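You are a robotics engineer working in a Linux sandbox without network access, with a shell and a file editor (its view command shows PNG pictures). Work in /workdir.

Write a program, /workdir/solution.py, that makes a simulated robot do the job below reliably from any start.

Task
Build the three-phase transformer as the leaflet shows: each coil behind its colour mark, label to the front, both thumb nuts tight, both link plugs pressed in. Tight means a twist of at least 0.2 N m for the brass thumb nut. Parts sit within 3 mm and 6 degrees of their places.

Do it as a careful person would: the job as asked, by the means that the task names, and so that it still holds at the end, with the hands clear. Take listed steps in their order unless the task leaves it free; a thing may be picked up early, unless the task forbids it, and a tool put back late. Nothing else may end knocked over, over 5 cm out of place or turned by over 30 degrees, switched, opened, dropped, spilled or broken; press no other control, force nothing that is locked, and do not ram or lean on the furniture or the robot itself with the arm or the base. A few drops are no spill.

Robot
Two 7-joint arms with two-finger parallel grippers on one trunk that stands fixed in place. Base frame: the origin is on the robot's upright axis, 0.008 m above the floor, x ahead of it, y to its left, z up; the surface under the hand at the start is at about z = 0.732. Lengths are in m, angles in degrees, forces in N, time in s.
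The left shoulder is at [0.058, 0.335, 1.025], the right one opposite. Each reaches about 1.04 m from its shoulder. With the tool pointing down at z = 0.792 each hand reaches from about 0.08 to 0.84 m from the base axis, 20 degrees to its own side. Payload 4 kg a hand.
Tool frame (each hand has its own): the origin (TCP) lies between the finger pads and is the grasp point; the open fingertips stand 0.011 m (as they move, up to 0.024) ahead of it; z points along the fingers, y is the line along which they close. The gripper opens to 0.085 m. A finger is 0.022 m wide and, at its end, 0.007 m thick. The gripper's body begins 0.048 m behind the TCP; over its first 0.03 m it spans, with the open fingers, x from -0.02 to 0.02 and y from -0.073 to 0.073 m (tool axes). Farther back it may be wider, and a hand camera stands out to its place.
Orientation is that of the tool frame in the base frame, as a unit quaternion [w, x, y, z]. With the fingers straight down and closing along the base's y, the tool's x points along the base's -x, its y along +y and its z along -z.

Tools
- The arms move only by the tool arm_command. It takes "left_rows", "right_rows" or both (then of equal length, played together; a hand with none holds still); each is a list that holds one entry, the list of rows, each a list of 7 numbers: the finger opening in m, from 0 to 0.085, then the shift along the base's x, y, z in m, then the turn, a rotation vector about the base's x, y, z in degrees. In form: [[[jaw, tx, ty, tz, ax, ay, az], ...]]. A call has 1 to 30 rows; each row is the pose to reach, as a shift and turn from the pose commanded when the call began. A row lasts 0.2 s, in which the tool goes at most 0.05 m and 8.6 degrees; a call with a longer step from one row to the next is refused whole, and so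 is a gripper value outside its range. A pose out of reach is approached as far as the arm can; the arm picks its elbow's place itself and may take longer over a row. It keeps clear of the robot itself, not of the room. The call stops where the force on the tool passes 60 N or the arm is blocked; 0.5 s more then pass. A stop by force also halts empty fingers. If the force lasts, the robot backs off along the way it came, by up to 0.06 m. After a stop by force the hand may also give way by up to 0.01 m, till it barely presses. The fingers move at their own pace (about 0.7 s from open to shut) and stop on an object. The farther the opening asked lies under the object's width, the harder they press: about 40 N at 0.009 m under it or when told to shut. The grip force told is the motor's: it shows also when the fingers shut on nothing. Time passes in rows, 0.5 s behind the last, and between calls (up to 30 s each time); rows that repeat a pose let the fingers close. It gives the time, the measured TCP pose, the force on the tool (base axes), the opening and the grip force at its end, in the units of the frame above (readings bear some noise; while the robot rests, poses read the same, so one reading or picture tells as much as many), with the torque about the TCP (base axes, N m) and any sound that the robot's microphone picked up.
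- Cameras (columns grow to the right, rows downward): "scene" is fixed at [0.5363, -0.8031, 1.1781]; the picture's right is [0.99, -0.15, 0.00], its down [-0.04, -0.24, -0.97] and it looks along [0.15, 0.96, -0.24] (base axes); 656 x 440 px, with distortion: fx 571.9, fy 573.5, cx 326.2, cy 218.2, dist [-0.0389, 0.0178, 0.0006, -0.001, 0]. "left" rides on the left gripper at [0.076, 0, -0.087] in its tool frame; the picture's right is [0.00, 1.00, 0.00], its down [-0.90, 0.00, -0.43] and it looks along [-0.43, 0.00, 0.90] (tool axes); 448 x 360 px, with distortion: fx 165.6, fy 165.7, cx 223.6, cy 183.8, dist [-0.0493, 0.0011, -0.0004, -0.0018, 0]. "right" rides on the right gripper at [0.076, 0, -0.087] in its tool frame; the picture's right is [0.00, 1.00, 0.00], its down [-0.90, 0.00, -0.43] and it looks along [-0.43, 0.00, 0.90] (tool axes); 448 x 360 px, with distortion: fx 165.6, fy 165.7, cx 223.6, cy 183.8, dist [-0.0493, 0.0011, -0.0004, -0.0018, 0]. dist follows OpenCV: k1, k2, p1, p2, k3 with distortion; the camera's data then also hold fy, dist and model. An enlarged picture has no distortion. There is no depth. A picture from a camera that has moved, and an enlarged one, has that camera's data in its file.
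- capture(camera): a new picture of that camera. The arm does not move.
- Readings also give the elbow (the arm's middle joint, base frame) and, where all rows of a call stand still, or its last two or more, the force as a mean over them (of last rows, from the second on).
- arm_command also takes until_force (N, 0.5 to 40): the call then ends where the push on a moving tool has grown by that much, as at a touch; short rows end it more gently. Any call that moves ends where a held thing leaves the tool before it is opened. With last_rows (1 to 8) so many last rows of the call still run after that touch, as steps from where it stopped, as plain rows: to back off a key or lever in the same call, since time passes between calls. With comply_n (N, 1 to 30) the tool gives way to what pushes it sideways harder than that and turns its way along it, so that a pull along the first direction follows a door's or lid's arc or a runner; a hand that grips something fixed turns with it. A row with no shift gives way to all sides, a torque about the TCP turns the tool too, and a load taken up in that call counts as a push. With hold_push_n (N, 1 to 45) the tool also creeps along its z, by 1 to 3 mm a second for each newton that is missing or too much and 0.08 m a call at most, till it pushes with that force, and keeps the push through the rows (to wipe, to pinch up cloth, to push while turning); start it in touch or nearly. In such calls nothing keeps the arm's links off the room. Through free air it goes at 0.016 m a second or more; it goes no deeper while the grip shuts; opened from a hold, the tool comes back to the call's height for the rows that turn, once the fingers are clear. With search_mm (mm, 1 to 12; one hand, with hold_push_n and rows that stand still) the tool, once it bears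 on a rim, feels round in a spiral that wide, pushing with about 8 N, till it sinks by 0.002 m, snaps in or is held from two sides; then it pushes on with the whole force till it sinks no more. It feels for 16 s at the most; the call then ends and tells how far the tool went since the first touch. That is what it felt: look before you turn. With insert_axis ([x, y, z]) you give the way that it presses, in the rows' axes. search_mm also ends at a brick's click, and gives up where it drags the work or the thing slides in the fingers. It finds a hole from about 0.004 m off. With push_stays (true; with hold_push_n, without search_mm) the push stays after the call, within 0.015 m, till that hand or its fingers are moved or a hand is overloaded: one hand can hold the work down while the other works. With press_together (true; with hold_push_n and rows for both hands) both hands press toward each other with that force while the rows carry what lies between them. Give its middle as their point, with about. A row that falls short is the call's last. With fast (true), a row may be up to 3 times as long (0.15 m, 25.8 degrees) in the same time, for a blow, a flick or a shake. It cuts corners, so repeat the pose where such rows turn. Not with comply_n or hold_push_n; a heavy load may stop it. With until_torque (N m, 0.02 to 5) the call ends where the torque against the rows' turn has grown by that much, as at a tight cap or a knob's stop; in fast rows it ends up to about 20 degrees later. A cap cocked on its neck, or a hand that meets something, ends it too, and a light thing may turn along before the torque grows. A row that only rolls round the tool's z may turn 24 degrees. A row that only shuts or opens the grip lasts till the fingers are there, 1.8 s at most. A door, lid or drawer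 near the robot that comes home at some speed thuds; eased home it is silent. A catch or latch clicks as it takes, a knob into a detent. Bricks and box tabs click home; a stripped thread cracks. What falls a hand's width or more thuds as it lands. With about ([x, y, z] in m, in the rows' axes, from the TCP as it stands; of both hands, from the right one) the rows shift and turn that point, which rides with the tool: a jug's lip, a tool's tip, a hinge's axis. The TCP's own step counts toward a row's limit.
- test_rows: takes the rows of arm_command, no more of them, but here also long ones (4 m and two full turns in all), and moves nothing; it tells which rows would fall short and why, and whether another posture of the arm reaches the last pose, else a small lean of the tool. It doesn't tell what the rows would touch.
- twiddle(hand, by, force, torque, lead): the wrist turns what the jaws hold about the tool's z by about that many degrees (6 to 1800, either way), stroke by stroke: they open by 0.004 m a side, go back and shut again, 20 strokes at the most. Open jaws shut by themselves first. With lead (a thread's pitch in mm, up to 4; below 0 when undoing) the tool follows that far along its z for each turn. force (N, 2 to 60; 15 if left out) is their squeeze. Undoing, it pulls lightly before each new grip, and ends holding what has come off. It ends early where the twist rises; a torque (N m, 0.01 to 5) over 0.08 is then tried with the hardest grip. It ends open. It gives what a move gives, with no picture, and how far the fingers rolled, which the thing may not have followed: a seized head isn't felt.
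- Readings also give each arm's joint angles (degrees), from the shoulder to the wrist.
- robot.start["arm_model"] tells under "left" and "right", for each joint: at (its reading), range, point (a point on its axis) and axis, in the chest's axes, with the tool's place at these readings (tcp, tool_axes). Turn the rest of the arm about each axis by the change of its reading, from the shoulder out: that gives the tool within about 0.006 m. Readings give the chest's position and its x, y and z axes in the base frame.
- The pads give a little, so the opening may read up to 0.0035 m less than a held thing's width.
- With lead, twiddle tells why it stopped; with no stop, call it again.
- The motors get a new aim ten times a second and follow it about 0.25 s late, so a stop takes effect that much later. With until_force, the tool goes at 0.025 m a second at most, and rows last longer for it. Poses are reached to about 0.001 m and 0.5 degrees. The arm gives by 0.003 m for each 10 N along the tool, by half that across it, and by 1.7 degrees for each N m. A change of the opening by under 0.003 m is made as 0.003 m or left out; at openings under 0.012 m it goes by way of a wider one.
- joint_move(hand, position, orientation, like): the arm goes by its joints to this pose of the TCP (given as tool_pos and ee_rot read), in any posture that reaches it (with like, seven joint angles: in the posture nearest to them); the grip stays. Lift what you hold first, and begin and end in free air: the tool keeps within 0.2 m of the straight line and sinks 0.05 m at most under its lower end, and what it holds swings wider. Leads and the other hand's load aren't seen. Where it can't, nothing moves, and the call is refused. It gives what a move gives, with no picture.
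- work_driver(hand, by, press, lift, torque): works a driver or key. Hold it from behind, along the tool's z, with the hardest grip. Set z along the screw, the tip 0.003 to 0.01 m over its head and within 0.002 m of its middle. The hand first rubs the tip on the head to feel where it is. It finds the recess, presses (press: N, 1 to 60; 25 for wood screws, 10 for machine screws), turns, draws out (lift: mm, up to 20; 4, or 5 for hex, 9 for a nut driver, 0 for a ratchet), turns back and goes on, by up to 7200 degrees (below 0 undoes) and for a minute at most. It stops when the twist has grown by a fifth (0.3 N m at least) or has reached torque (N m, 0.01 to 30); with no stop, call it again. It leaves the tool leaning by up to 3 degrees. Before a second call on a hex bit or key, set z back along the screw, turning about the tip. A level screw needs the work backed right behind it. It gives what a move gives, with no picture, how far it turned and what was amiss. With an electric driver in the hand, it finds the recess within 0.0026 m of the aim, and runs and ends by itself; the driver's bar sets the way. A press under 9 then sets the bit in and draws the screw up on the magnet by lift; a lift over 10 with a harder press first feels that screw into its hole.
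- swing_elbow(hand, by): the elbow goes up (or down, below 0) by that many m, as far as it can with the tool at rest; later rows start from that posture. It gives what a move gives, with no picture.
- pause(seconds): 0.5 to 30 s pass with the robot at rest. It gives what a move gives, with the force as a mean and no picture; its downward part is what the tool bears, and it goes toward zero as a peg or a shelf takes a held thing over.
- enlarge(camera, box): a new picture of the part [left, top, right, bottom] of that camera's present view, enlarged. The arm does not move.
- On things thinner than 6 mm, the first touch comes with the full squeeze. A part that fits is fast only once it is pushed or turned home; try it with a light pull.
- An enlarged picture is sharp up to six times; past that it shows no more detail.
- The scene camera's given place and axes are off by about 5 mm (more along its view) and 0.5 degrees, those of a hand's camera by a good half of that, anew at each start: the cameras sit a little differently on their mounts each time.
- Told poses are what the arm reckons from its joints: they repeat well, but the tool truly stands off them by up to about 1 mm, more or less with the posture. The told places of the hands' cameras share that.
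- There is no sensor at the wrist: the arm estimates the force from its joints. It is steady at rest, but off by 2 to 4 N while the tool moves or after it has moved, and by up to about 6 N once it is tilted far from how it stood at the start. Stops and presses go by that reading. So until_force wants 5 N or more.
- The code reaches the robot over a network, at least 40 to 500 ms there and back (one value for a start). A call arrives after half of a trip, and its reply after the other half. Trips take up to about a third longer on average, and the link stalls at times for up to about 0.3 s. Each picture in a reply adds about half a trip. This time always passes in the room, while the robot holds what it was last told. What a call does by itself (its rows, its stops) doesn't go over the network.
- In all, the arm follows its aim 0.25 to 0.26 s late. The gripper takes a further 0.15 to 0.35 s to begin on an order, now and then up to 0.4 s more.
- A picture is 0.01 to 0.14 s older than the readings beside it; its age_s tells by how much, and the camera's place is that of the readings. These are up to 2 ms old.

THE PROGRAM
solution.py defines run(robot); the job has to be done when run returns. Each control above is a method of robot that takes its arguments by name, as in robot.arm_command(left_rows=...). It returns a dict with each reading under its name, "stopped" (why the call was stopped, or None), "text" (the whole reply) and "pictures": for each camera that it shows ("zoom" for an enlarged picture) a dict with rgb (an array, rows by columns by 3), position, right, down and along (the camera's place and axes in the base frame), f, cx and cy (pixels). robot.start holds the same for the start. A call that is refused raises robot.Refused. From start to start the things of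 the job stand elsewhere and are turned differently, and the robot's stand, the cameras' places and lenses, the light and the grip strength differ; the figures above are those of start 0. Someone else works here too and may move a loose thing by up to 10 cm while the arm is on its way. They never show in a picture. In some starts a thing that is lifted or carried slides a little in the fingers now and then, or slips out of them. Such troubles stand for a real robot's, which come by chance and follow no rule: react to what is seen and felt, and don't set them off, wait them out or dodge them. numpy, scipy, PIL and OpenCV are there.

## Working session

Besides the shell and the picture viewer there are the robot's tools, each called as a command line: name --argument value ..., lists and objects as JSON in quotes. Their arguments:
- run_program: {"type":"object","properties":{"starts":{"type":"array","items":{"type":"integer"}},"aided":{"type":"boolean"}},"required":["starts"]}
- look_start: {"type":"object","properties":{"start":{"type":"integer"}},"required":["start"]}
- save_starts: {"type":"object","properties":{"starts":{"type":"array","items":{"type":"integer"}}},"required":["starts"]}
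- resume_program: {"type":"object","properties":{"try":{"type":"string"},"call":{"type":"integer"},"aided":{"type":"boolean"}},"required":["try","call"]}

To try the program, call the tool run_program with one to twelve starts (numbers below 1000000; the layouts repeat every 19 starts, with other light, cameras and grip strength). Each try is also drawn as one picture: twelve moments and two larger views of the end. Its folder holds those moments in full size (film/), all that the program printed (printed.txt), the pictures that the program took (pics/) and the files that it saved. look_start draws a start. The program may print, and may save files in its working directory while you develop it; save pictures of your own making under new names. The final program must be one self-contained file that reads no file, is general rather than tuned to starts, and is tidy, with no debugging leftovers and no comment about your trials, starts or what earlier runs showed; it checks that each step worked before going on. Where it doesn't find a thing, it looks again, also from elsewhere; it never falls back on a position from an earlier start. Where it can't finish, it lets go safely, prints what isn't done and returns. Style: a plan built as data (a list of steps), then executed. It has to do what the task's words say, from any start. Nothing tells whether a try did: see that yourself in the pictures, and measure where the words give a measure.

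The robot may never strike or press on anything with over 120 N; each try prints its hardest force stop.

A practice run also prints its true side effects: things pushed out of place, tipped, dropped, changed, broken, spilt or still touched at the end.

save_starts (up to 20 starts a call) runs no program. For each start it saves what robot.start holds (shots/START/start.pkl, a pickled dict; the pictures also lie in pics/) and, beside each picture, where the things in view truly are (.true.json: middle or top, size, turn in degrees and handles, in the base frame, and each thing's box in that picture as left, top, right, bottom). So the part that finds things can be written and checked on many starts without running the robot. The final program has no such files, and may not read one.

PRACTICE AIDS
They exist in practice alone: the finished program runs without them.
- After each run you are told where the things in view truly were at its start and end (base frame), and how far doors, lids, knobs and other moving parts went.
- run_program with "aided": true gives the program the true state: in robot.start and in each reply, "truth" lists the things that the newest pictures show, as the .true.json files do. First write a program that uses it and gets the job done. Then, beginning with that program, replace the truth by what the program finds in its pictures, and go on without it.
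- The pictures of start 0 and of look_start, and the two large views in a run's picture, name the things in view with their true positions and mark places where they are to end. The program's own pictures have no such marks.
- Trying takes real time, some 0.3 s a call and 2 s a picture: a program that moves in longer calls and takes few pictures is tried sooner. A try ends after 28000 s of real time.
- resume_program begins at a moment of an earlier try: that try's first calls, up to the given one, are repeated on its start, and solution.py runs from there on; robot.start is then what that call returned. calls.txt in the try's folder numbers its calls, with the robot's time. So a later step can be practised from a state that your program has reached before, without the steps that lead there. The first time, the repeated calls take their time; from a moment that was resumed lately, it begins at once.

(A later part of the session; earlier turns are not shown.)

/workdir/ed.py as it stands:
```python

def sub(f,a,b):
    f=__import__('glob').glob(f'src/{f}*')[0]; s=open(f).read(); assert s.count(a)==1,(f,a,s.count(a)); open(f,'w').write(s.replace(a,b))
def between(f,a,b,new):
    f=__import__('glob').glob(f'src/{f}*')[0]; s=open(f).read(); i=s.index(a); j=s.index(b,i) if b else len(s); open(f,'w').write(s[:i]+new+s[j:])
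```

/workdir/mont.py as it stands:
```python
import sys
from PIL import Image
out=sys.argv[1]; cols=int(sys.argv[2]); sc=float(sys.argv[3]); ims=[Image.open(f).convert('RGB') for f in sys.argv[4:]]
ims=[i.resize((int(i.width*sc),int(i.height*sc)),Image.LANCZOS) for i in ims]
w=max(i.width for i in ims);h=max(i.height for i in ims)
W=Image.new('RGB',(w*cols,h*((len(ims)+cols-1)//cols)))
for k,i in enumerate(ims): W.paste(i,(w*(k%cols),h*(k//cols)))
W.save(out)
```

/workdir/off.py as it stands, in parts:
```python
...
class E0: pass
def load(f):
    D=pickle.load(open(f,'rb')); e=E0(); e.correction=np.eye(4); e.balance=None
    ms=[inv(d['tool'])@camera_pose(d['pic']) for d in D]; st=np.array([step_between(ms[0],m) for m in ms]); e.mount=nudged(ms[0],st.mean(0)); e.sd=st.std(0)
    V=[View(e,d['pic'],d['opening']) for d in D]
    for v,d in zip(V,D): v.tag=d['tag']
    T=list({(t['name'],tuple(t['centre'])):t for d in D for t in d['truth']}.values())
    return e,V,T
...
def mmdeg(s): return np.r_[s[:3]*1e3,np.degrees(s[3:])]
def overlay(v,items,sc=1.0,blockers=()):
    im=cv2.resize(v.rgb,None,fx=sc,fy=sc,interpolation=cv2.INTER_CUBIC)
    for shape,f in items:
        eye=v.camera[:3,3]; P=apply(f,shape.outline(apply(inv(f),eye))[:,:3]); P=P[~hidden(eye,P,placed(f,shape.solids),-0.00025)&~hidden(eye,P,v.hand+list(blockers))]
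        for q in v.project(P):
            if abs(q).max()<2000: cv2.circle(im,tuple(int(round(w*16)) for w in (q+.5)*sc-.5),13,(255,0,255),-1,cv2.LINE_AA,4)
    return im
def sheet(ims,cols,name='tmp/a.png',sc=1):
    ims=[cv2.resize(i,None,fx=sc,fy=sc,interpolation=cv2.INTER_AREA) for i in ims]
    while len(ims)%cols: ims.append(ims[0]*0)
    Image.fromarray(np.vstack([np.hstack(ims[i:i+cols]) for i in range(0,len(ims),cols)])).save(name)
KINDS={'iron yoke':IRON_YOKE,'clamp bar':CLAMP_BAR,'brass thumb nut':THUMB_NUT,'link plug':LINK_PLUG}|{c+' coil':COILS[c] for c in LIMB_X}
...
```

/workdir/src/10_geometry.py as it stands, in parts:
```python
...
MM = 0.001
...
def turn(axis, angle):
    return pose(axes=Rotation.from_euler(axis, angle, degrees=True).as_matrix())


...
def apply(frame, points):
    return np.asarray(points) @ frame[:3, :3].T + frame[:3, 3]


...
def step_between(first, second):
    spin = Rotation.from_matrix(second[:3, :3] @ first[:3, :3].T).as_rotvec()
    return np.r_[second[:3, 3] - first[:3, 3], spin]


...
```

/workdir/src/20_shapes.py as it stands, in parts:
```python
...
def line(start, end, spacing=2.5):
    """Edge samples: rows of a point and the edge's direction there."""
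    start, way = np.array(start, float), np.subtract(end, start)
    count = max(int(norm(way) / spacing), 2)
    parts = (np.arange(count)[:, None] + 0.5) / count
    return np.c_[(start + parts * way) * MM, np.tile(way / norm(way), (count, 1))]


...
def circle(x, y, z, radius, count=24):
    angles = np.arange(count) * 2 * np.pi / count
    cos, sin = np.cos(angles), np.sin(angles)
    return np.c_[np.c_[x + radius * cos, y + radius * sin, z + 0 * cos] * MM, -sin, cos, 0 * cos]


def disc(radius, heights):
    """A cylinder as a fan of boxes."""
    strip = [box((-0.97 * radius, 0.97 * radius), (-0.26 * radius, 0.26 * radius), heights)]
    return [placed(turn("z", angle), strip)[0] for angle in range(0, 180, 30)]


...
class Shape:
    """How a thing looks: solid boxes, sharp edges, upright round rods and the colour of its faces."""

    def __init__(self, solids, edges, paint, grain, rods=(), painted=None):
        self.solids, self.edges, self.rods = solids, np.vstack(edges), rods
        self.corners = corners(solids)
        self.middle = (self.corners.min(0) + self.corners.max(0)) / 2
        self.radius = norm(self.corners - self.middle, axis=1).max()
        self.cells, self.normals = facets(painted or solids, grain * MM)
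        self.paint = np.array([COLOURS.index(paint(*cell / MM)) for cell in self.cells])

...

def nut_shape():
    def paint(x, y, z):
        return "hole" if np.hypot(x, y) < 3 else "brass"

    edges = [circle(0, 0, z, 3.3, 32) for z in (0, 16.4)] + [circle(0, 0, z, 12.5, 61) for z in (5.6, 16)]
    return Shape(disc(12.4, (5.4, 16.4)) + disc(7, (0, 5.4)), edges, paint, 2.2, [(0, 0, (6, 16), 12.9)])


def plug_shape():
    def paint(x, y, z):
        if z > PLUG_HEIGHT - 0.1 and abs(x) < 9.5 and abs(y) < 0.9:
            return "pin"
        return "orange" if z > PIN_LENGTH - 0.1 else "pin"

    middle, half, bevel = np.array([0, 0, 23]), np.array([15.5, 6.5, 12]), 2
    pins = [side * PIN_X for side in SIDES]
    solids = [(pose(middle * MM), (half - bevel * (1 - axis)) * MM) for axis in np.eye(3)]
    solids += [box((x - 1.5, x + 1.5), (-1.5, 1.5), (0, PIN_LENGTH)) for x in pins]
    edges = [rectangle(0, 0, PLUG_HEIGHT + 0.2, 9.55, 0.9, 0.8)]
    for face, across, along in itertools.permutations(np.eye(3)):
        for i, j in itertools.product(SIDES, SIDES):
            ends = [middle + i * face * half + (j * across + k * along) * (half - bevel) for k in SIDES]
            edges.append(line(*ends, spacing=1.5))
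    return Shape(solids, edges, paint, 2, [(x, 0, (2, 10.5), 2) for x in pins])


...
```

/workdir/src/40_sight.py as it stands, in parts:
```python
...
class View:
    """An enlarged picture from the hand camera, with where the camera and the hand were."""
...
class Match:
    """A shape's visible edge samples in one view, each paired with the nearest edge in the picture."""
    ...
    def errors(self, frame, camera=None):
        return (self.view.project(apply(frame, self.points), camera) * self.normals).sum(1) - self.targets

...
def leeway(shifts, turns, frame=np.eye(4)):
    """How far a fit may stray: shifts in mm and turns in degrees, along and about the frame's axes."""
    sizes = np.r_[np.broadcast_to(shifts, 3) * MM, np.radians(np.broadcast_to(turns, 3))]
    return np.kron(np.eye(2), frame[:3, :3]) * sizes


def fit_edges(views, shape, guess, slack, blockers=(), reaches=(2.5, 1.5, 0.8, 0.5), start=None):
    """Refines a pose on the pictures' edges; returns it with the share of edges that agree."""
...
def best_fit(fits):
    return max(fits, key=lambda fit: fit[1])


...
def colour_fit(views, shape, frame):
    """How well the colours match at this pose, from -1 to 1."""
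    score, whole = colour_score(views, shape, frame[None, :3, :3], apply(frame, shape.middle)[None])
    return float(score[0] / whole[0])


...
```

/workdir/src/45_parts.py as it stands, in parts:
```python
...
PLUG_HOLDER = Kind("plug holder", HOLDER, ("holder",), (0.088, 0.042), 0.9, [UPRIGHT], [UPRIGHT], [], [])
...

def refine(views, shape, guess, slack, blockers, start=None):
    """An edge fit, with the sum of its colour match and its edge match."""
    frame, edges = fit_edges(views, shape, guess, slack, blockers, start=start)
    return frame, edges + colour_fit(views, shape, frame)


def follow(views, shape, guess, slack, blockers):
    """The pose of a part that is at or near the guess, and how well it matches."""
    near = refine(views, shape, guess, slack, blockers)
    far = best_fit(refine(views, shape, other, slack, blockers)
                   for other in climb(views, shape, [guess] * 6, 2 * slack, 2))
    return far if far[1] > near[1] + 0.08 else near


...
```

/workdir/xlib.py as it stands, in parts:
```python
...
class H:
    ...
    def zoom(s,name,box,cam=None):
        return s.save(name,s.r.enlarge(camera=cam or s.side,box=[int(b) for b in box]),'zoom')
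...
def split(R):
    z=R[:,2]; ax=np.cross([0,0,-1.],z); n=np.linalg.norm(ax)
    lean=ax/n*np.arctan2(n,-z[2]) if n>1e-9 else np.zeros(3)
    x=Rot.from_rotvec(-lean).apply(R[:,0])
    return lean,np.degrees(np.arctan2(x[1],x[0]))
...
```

```bash
cd /workdir; sed -n '/===== the yoke/,$p' runs/013_start2/log.txt | grep '^\[' | cut -c1-330 | head -75
```

```text
[92 p39 t161] ===== the yoke on the limbs
[96 p41 t167] follow iron yoke 1.68 col 0.85 step(tool) [-1.4  0.2  0.6 -0.  -0.  -0. ] at [658.  593.8 746.9] err [ 0.   1.8 -1.1] dyaw 180 tilt 0/0
[96 p41 t167] recognise iron yoke 1.68 col 0.85 at [658.  593.8 746.9] err [ 0.   1.8 -1.1] dyaw 180 tilt 0/0
[96 p41 t167] follow iron yoke 1.36 col 0.71 step(tool) [-16.8 -23.7   1.   -0.2  -0.1  -0.1] at [667.7 587.4 746.6] err [ 9.7 -4.6 -1.4] dyaw -0 tilt 0/0
[96 p41 t167] recognise iron yoke 1.36 col 0.71 at [667.7 587.4 746.6] err [ 9.7 -4.6 -1.4] dyaw -0 tilt 0/0
[96 p41 t167] leg left last tips [ 0.  -0.   2.6] w 0.024 | pick lean 0 roll -57 tipped 0 | put lean 0 roll -83 1.0s
[98 p42 t174] follow iron yoke 1.85 col 0.92 step(tool) [ 0.3  0.6 -0.2  0.  -0.1  0.2] at [658.  593.2 747.1] err [-0.   1.2 -0.9] dyaw 180 tilt 0/0
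[100 p42 t179]   arm_command {'until_force': 8} | stop: None |  [657.8 592.8 761.2] F [2.4, -1.5, 2.1] M [0.21, 0.26, 0.06] w 0.0343 0.1
[101 p42 t180] grip 12.0 -> 24.0 38.9 F [ 2.8 -1.3  3. ]
[106 p44 t189] follow iron yoke 1.55 col 0.62 step(tool) [-0.5 -0.  -0.2 -0.  -1.  -0. ] at [607.4 263.3 858. ] err [ 1.4  1.3 -0. ] dyaw 180 tilt 1/0
[107 p45 t189]    base 0.77 [-0.23, -0.02, -0.1, 0.01, 0.04, -0.01]
[110 p47 t191] follow iron yoke 1.58 col 0.63 step(tool) [-0.   0.  -0.1 -0.  -0.  -0. ] at [607.2 262.7 845.9] err [ 1.2  1.7 -0.1] dyaw 180 tilt 0/1
[111 p48 t191]    base 0.77 [-0.35, -0.23, -0.07, 0.01, 0.06, -0.04]
[113 p48 t194]   arm_command {'until_force': 10} | stop: row 4 (left hand): TOUCH |  [607.1 261.9 855.9] F [1.7, -1.2, -4.6] M [0.11, 0.18, 0.06] w 0.024 38.9
[113 p48 t194] lower gap -0.1
[114 p48 t195] grip 34.0 -> 34.3 0.1 F [ 2.1 -1.8 -0.2]
[115 p48 t197] ===== the clamp bar on the yoke
[119 p50 t204] follow clamp bar 1.97 col 1.00 step(tool) [ 0.  -0.5  0.3  0.   0.  -0. ] at [730.9 237.2 742.8] err [ 0.9  1.2 -0.2] dyaw -180 tilt 0/0
[119 p50 t204] recognise clamp bar 1.97 col 1.00 at [730.9 237.2 742.8] err [ 0.9  1.2 -0.2] dyaw -180 tilt 0/0
[119 p50 t204] follow clamp bar 1.46 col 0.78 step(tool) [  6.5 -32.2   1.   -0.   -0.1   0. ] at [722.6 214.2 742. ] err [ -7.4 -21.8  -1. ] dyaw 0 tilt 0/0
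[119 p50 t204] recognise clamp bar 1.46 col 0.78 at [722.6 214.2 742. ] err [ -7.4 -21.8  -1. ] dyaw 0 tilt 0/0
[119 p50 t204] leg left last tips [ 0.  -0.   3.2] w 0.033 | pick lean 0 roll 78 tipped 0 | put lean 0 roll -83 1.4s
[121 p51 t211] follow clamp bar 1.94 col 0.99 step(tool) [-0.8 -0.   0.7 -0.   0.  -0.1] at [730.6 236.4 742.1] err [ 0.6  0.4 -0.9] dyaw -180 tilt 0/0
[123 p51 t216]   arm_command {'until_force': 8} | stop: None |  [730.6 236.3 761.5] F [2.7, -1.4, 2.1] M [0.25, 0.38, 0.08] w 0.0437 0.0
[124 p51 t217] grip 21.0 -> 33.1 38.8 F [ 2.1 -1.4  2.2]
[129 p53 t227] follow clamp bar 1.28 col 0.38 step(tool) [-0.1  0.2  0.  -0.1  0.3 -0. ] at [607.  263.  885.1] err [ 1.   1.  -0.9] dyaw -180 tilt 0/0
[130 p54 t227]    base 0.67 [-0.24, 0.14, 0.1, 0.01, 0.02, 0.08]
[133 p56 t229] follow clamp bar 1.29 col 0.38 step(tool) [ 0.  -0.  -0.6 -0.2 -0.4  0. ] at [607.2 263.3 873.4] err [ 1.2  0.3 -0.6] dyaw -179 tilt 0/0
[134 p57 t229]    base 0.69 [-0.15, 0.08, 0.57, 0.01, 0.02, 0.06]
[136 p57 t233]   arm_command {'until_force': 10} | stop: None |  [607.6 261.9 869.4] F [-1.0, 0.3, 9.0] M [0.08, 0.28, 0.03] w 0.0329 39.1
[136 p57 t233] lower gap -1.9
[137 p57 t235] grip 42.9 -> 43.2 0.1 F [1.2 0.1 1.5]
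[138 p57 t237] ===== the left thumb nut tight
[142 p59 t243] follow thumb nut 1.50 col 0.98 step(tool) [-0.6  0.3 -0.1 -0.   0.   1.2] at [635.1  72.7 743.8] err [ 2.1  0.7 -0.2] dyaw 34 tilt 0/0
[142 p59 t243] recognise thumb nut 1.50 col 0.98 at [635.1  72.7 743.8] err [ 2.1  0.7 -0.2] dyaw 34 tilt 0/0
[142 p59 t243] follow thumb nut 0.02 col -0.01 step(tool) [-0.5 -0.1 -0.   0.  -0.  -0. ] at [563.8  62.1 743.7] err [-69.2  -9.9  -0.3] dyaw -134 tilt 180/0
[142 p59 t243] recognise thumb nut 0.02 col -0.01 at [563.8  62.1 743.7] err [-69.2  -9.9  -0.3] dyaw -134 tilt 180/0
[142 p59 t243] leg left last tips [ 0.  -0.   4.9] w 0.026000000000000002 | pick lean 0 roll -6 tipped 0 | put lean 0 roll -3 6.1s
[144 p60 t253] follow thumb nut 1.58 col 0.99 step(tool) [-0.3  0.9  0.3  0.   0.1  0.3] at [634.4  72.  743.5] err [ 1.4  0.  -0.5] dyaw 34 tilt 0/0
[146 p60 t258]   arm_command {'until_force': 8} | stop: None |  [634.3  72.1 763.9] F [2.6, -1.2, 2.5] M [0.17, 0.31, 0.14] w 0.0364 0.0
[147 p60 t259] grip 14.0 -> 26.0 39.0 F [ 2.3 -1.4  1.7]
[151 p62 t266] follow thumb nut 1.66 col 0.94 step(tool) [-1.6  0.   2.6 -0.1 -1.3 -0. ] at [606.1 360.3 892.1] err [-0.9  1.3 -1.9] dyaw 34 tilt 1/0
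[152 p63 t266]    base 0.92 [0.05, 0.3, -0.47, 0.03, -0.01, -0.05]
[155 p65 t268] follow thumb nut 1.68 col 0.95 step(tool) [-0.1 -0.   0.2 -0.2  0.2 -0. ] at [607.3 360.  882.3] err [-0.7  1.  -2.7] dyaw 34 tilt 1/2
[156 p66 t268]    base 0.99 [-0.01, 0.21, -0.53, -0.01, -0.02, -0.04]
[158 p66 t271]   arm_command {'until_force': 6} | stop: row 4 (left hand): TOUCH |  [608.5 359.3 898.9] F [2.0, -1.6, 1.1] M [0.16, 0.38, 0.03] w 0.026 38.8
[158 p66 t271] lower gap 7.8
[159 p66 t334]   twiddle {'hand': 'left', 'by': 1800, 'lead': 1.0, 'torque': 0.35} | stop: None | {'fingers rolled': 910.0, 'strokes': 6} [607.3 359.6 897. ] F [2.0, -0.5, 1.1] M [0.03, 0.25, -0.1] w 0.0384 0.1
[161 p67 t395]   twiddle {'hand': 'left', 'by': 1800, 'lead': 1.0, 'torque': 0.35} | stop: None | {'fingers rolled': 720.0, 'strokes': 5} [607.6 359.6 895.5] F [1.4, -0.4, 0.7] M [0.11, 0.2, 0.11] w 0.0384 0.0
[163 p68 t456]   twiddle {'hand': 'left', 'by': 1800, 'lead': 1.0, 'torque': 0.35} | stop: None | {'fingers rolled': 720.0, 'strokes': 5} [607.5 359.6 894.1] F [2.1, -1.1, 0.3] M [0.14, 0.24, 0.01] w 0.0384 0.1
[165 p69 t517]   twiddle {'hand': 'left', 'by': 1800, 'lead': 1.0, 'torque': 0.35} | stop: None | {'fingers rolled': 720.0, 'strokes': 5} [607.2 359.4 892.3] F [2.6, -1.5, 0.4] M [0.06, 0.45, -0.03] w 0.0384 0.1
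[167 p70 t518] grip 48.4 -> 48.4 0.1 F [ 2.8 -1.1  0.8]
[168 p70 t520] ===== the right thumb nut tight
[173 p72 t529] follow thumb nut -0.08 col -0.38 step(tool) [ 0.9  0.   0.1  0.  -0.  -2.5] at [595.6  60.9 747.5] err [-134.4   15.9    3.5] dyaw 167 tilt 90/0
[173 p72 t529] recognise thumb nut 0.03 col -0.28 at [594.8  61.3 739.2] err [-135.2   16.3   -4.8] dyaw 166 tilt 97/0
[177 p74 t535] follow thumb nut 1.36 col 0.86 step(tool) [ 0.2 -0.7  0.3  0.  -0.  -0.7] at [731.6  45.7 743.4] err [ 1.6  0.7 -0.6] dyaw 160 tilt 0/0
[177 p74 t535] recognise thumb nut 1.47 col 0.85 at [731.1  45.2 742.8] err [ 1.1  0.2 -1.2] dyaw 160 tilt 5/0
[177 p74 t535] follow thumb nut 0.35 col 0.19 step(tool) [-0.2 -1.6 -0.2  0.  -0.  -1.4] at [749.4  10.4 747.7] err [ 19.4 -34.6   3.7] dyaw -104 tilt 90/0
[177 p74 t535] recognise thumb nut 0.62 col 0.34 at [748.9   8.9 744. ] err [ 18.9 -36.1  -0. ] dyaw -107 tilt 110/0
[177 p74 t535] leg left last tips [ 0.  -0.   4.9] w 0.026000000000000002 | pick lean 5 roll -13 tipped 4 | put lean 0 roll -13 12.5s
[179 p75 t552] follow thumb nut 1.49 col 0.99 step(tool) [-0.4  0.3  0.2  0.2 -0.   0.6] at [730.6  45.1 742.6] err [ 0.6  0.1 -1.4] dyaw 159 tilt 4/0
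[181 p75 t557]   arm_command {'until_force': 8} | stop: None |  [730.   46.5 762.8] F [2.2, -0.9, 2.0] M [0.17, 0.39, 0.09] w 0.0364 0.0
[182 p75 t558] grip 14.0 -> 25.6 38.9 F [ 2.2 -1.   1.2]
[186 p77 t564] follow thumb nut 1.65 col 0.92 step(tool) [-0.8 -0.1  1.4 -0.2  1.7  0. ] at [604.5 151.2 896.3] err [-0.5  1.2 -2.7] dyaw 163 tilt 3/5
[187 p78 t564]    base 0.90 [-0.42, -0.55, 0.47, -0.01, -0.07, 0.01]
[190 p80 t566] follow thumb nut 1.33 col 0.89 step(tool) [-5.4  0.7 10.3 -4.2 25.5 -1.8] at [604.4 184.1 874.1] err [ -7.6   6.1 -13.9] dyaw 169 tilt 25/37
[191 p81 t566]    base 0.36 [-0.24, -0.07, -0.06, -0.01, 0.01, -0.0]
[192 p81 t569]   arm_command {} | stop: None | {'left hand out of reach, approached as far as the arm can': 'row 6 (row 6: joint 6 at its end (1 is at the shoulder); short by 0.003 m and 2.0 degrees)'} [620.5 156.7 907.1] F [0.5, 1.7, 6.1] M [0.05, 0.12, -0.04] w 0.0252 38.4
[192 p81 t569] SETBACK Setback('a move ended early (out of reach: row 6 (row 6: joint 6 at its end (1 is at the shoulder); short by 0.003 m and 2.0 degrees))')
[195 p82 t575] follow thumb nut 1.36 col 0.93 step(tool) [ 2.6 -0.2 -5.4  0.1  8.9 -1.2] at [381.9 260.6 807.8] err [-7.1  7.6 -5.2] dyaw 168 tilt 9/12
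[197 p82 t580]   arm_command {'until_force': 6} | stop: row 8 (left hand): TOUCH |  [392.5 250.9 762.6] F [0.0, -2.1, 3.7] M [0.1, 0.12, -0.19] w 0.0252 38.2
[198 p82 t581] grip 35.2 -> 35.2 0.0 F [ 0.  -2.3  3.1]
[199 p82 t583] ===== the right thumb nut tight
[203 p84 t588] follow thumb nut 1.50 col 0.99 step(tool) [0.2 1.  0.3 0.  0.  0.3] at [388.  257.6 743.4] err [ 1.   1.6 -0.6] dyaw 166 tilt 0/0
[203 p84 t588] recognise thumb nut 1.61 col 0.97 at [388.  258.6 742.8] err [ 1.   2.6 -1.2] dyaw 166 tilt 7/0
```

```bash
cd /workdir && cat > pp.sh <<'E'
#!/bin/bash
# pp.sh RUN cols scale n1 n2 ... (n = picture count from the log)
r=$1; c=$2; s=$3; shift 3; fs=""
for n in "$@"; do fs="$fs $(ls -v runs/$r/pics/*zoom.png | sed -n ${n}p)"; done
python3 mont.py tmp/a.png $c $s $fs
E
chmod +x pp.sh; ./pp.sh 013_start2 4 1.0 55 56 57 60 64 65 66 67 70 76 77 79
```

```text
(no output)
```

View /workdir/tmp/a.png

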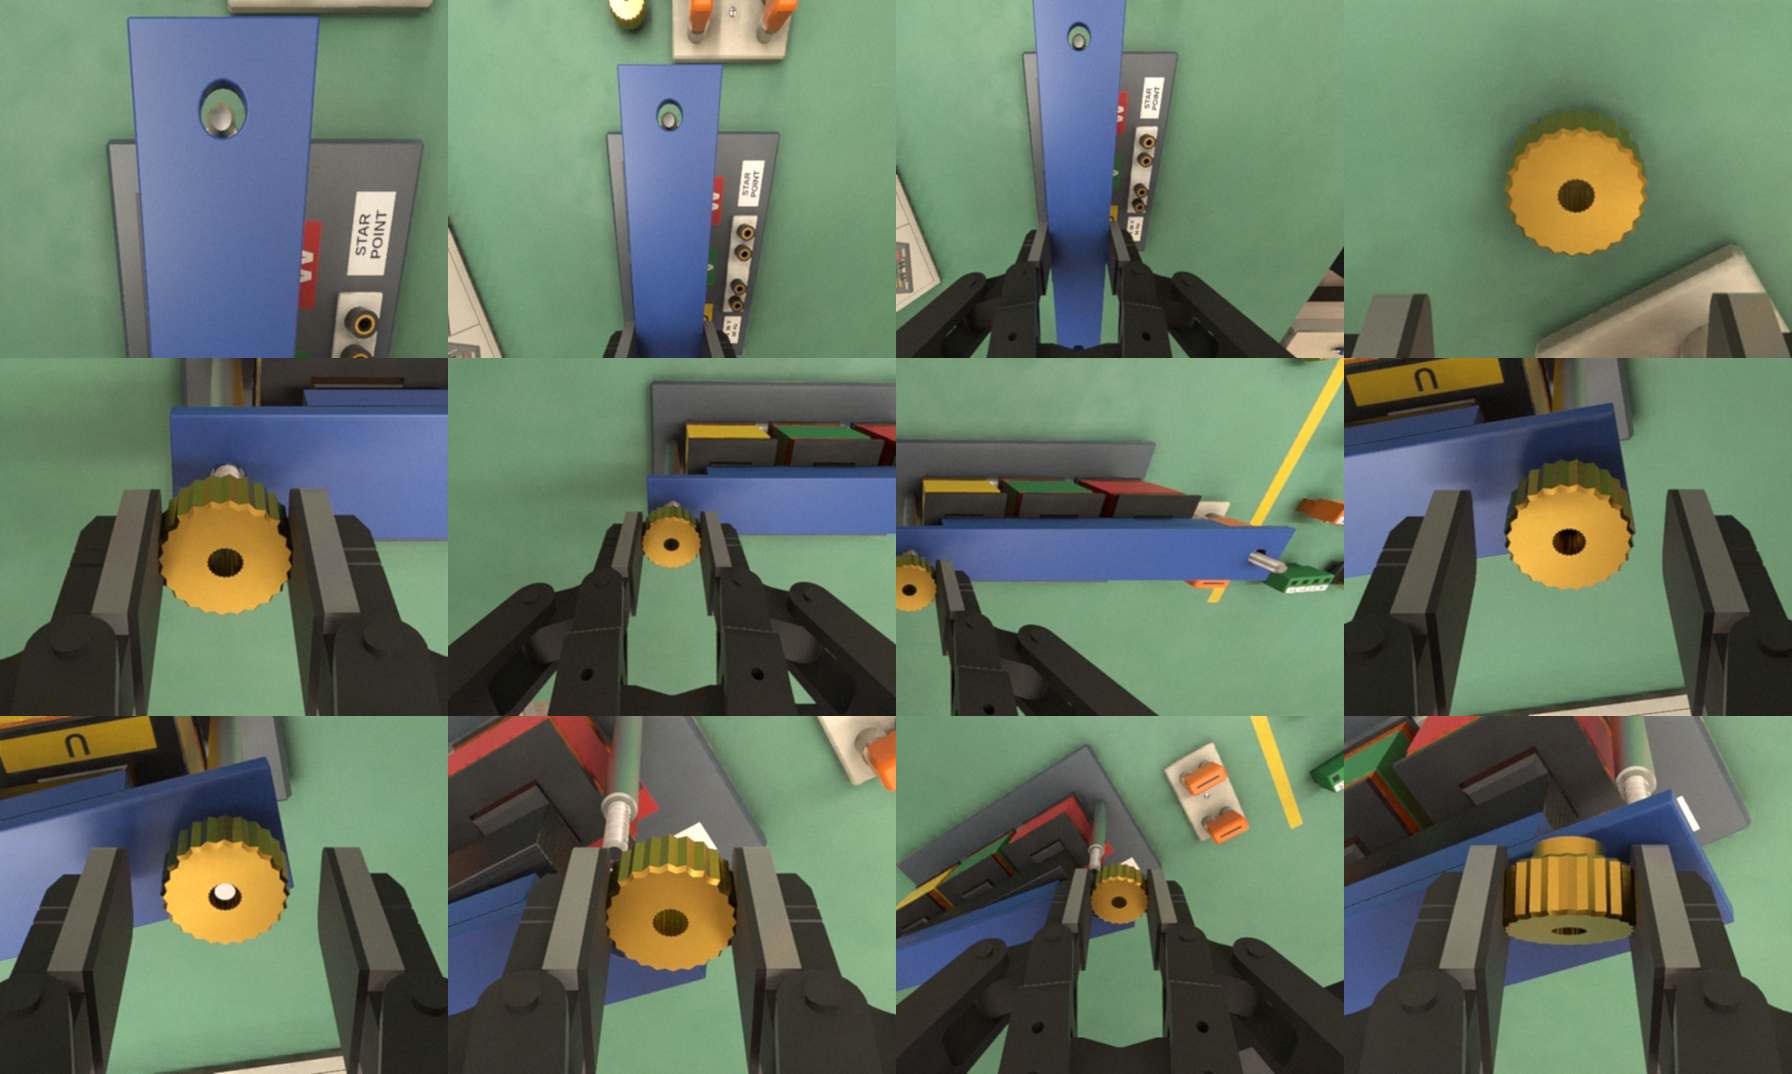

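```bash
cd /workdir && cat >> off.py <<'E'
def undump(f):
    d=pickle.load(open(f,'rb')); e=E0(); e.__dict__.update(d['eye'])
    d['views']=[View(e,dict(rgb=v['rgb'],f=v['focus'],cx=v['centre'][0]+.5,cy=v['centre'][1]+.5,position=v['told'][:3,3],right=v['told'][:3,0],down=v['told'][:3,1],along=v['told'][:3,2]),v['opening']) for v in d['views']]
    d['K']={k.name:k for k in [*KINDS.values(),PLUG_HOLDER]}[d['kind']]; return d
E
ls runs/013_start2/*.pkl | tr '\n' ' ' | sed 's/runs.013_start2.//g'; python3 - <<'E'
from off import *
P=sorted(glob.glob('runs/013_start2/pics/*zoom.png'))
def c(n,x,y): return cv2.resize(np.array(Image.open(P[n-1]).convert('RGB'))[y-90:y+90,x-90:x+90],None,fx=4,fy=4,interpolation=cv2.INTER_CUBIC)
sheet([c(60,232,185),c(79,226,180)],2)
E
```

```text
fol_0029_3.pkl fol_0029_5.pkl fol_0031_8.pkl fol_0039_11.pkl fol_0043_13.pkl fol_0052_19.pkl fol_0054_22.pkl fol_0061_25.pkl fol_0065_27.pkl fol_0074_33.pkl fol_0076_36.pkl fol_0083_39.pkl fol_0087_41.pkl fol_0096_47.pkl fol_0096_49.pkl fol_0098_52.pkl fol_0106_55.pkl fol_0110_57.pkl fol_0119_63.pkl fol_0119_65.pkl fol_0121_68.pkl fol_0129_71.pkl fol_0133_73.pkl fol_0142_79.pkl fol_0142_81.pkl fol_0144_84.pkl fol_0151_87.pkl fol_0155_89.pkl fol_0173_99.pkl fol_0177_101.pkl fol_0177_103.pkl fol_0179_106.pkl fol_0186_109.pkl fol_0190_111.pkl fol_0195_115.pkl fol_0203_119.pkl fol_0205_122.pkl fol_0212_125.pkl fol_0216_127.pkl fol_0220_129.pkl fol_0224_131.pkl fol_0228_133.pkl fol_0233_136.pkl fol_0241_140.pkl fol_0243_143.pkl fol_0250_146.pkl fol_0254_148.pkl fol_0258_150.pkl fol_0262_152.pkl fol_0266_154.pkl rec_0029_4.pkl rec_0029_6.pkl rec_0052_20.pkl rec_0074_34.pkl rec_0096_48.pkl rec_0096_50.pkl rec_0119_64.pkl rec_0119_66.pkl rec_0142_80.pkl rec_0142_82.pkl rec_0173_100.pkl rec_0177_102.pkl rec_0177_104.pkl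 rec_0203_120.pkl rec_0241_141.pkl 
```

View /workdir/tmp/a.png

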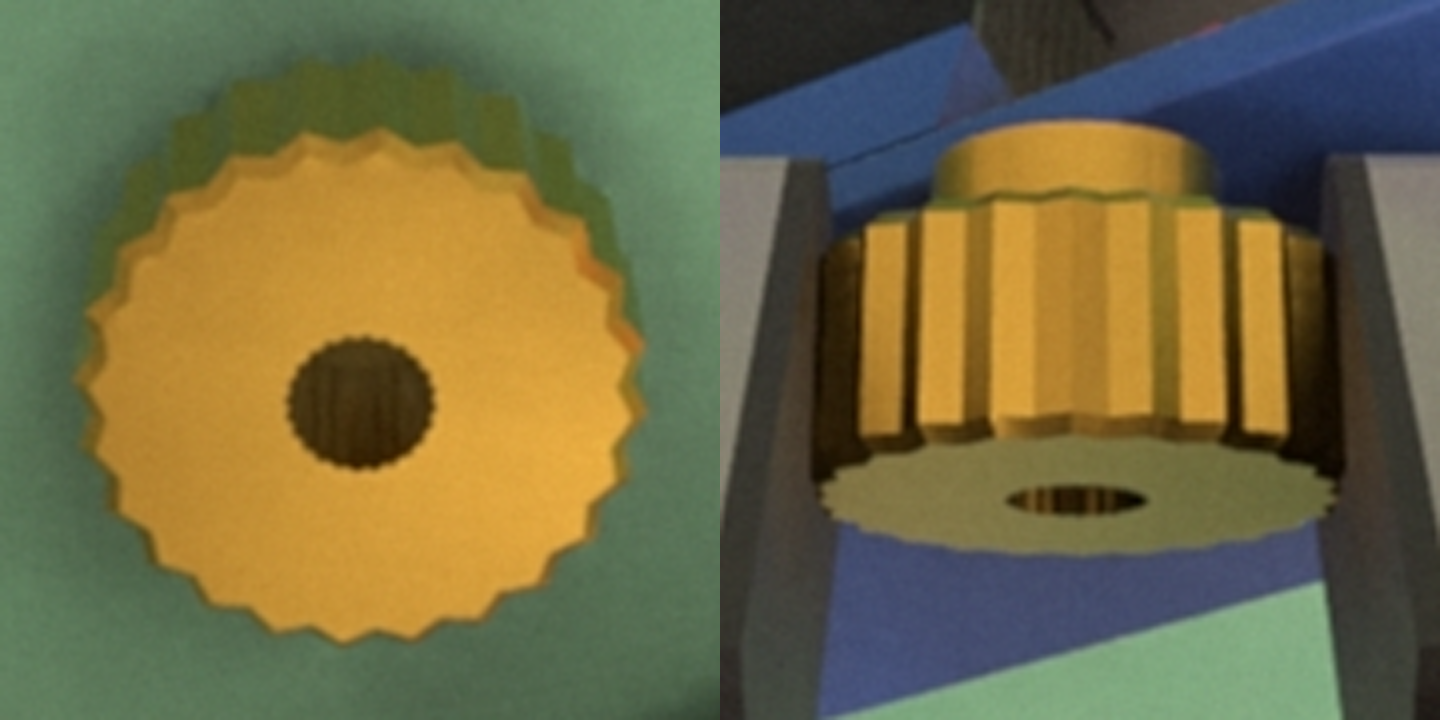

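```bash
cd /workdir && python3 - <<'E'
from ed import *
between('20','def nut_shape','def plug_shape','''def nut_shape(depth=0.94, bevel=0.6, top=16, low=5, hole=3.3):
    def paint(x, y, z):
        return "hole" if np.hypot(x, y) < 3 else "brass"

    def knurl(z, radius):
        points = [apply(turn("z", 7.5 * k), (radius * (1, depth)[k % 2], 0, z)) for k in range(48)]
        return np.vstack([line(points[k - 1], points[k]) for k in range(48)])

    edges = [circle(0, 0, z, hole, 32) for z in (0, top)] + [circle(0, 0, 0, 7.5, 40)]
    edges += [knurl(top, 13 - bevel), knurl(top - bevel, 13), knurl(low + bevel, 13), knurl(low, 13 - bevel)]
    solids = disc(12.4, (low + bevel, top - bevel)) + disc(11.7, (low, top)) + disc(7.4, (0, low))
    return Shape(solids, edges, paint, 2.2, painted=disc(12.4, (low, top)) + solids[-6:], phases=(0, -5, 5))


''')
sub('20','painted=None):','painted=None, phases=(0,)):')
sub('20','self.solids, self.edges, self.rods = solids, np.vstack(edges), rods','self.solids, self.edges, self.rods, self.phases = solids, np.vstack(edges), rods, phases')
between('45','def refine','def follow','''def refine(views, shape, guess, slack, blockers):
    """An edge fit, with the sum of its colour match and its edge match."""
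    frame, edges = best_fit(fit_edges(views, shape, guess @ turn("z", phase), slack, blockers)
                            for phase in shape.phases)
    return frame, edges + colour_fit(views, shape, frame)


''')
E
cat > dims_nut.py <<'E'
from off import *
D=[undump(f) for f in sorted(glob.glob('runs/013_start2/fol*')) if int(f[-12:].split('_')[-2][-4:]) in (144,151,155,179,186,190,205,212)]
def score(p,show=False):
    s=nut_shape(*p); tot=0
    for d in D:
        vs=d['views'][:1]; F,q=best_fit(refine(vs,s,g,leeway(2,3),[]) for g in (d['guess'],d['result'][0]))
        m=Match(vs[0],s,F,0.5*MM); tot+=np.exp(-2*m.errors(F)**2).sum()/m.expected
        if show: T=inv(vs[0].tool); print(round(q,2),mmdeg(step_between(T@d['guess'],T@F)),(T@F)[:3,3]*1e3); ims.append(overlay(vs[0],[(s,F)],2)[160:560,250:650])
    return tot/len(D)
p=np.array([.94,.6,16,5,3.3]); ims=[]
for k,st in ((0,.012),(1,.1),(3,.4),(4,.08)):
    r=[score(p+np.eye(5)[k]*st*d) for d in (-2,-1,0,1,2)]; p[k]+=st*(np.argmax(r)-2); print(k,np.round(r,3)*100,p)
score(p,True); sheet(ims,4)
E
python3 dims_nut.py
```

```text
0 [47.  50.3 51.5 51.6 50.1] [ 0.95  0.6  16.    5.    3.3 ]
1 [46.4 50.6 51.6 54.9 58.2] [ 0.95  0.8  16.    5.    3.3 ]
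3 [53.7 56.3 58.2 57.2 51.6] [ 0.95  0.8  16.    5.    3.3 ]
4 [56.7 59.3 58.2 54.  51.2] [ 0.95  0.8  16.    5.    3.22]
1.78 [ -0.58   0.85   0.78   0.25   0.64 -11.37] [-1.23  1.11 90.05]
1.8 [ -0.23   0.02   0.51  -0.12   0.17 -11.54] [-0.23  0.02 29.46]
1.77 [  1.58  -0.07  -2.18   0.15   1.51 -11.53] [-0.18 -0.02 29.39]
1.74 [-0.16 -0.76 -0.79  3.88 -0.24  9.32] [-4.79 -1.85 87.84]
1.82 [ 1.07  0.18 -0.84 -1.34  3.67 -2.24] [ 1.07  0.18 28.12]
1.13 [-0.61  1.5   7.15 -7.18 24.55 -9.37] [-1.2   1.44 37.45]
1.76 [ 2.19  1.12 -0.94 -1.61  7.2   1.58] [ 8.89  3.26 87.14]
1.79 [  1.9    0.27  -1.46  -2.17   2.59 -11.5 ] [ 1.9   0.27 27.49]
```

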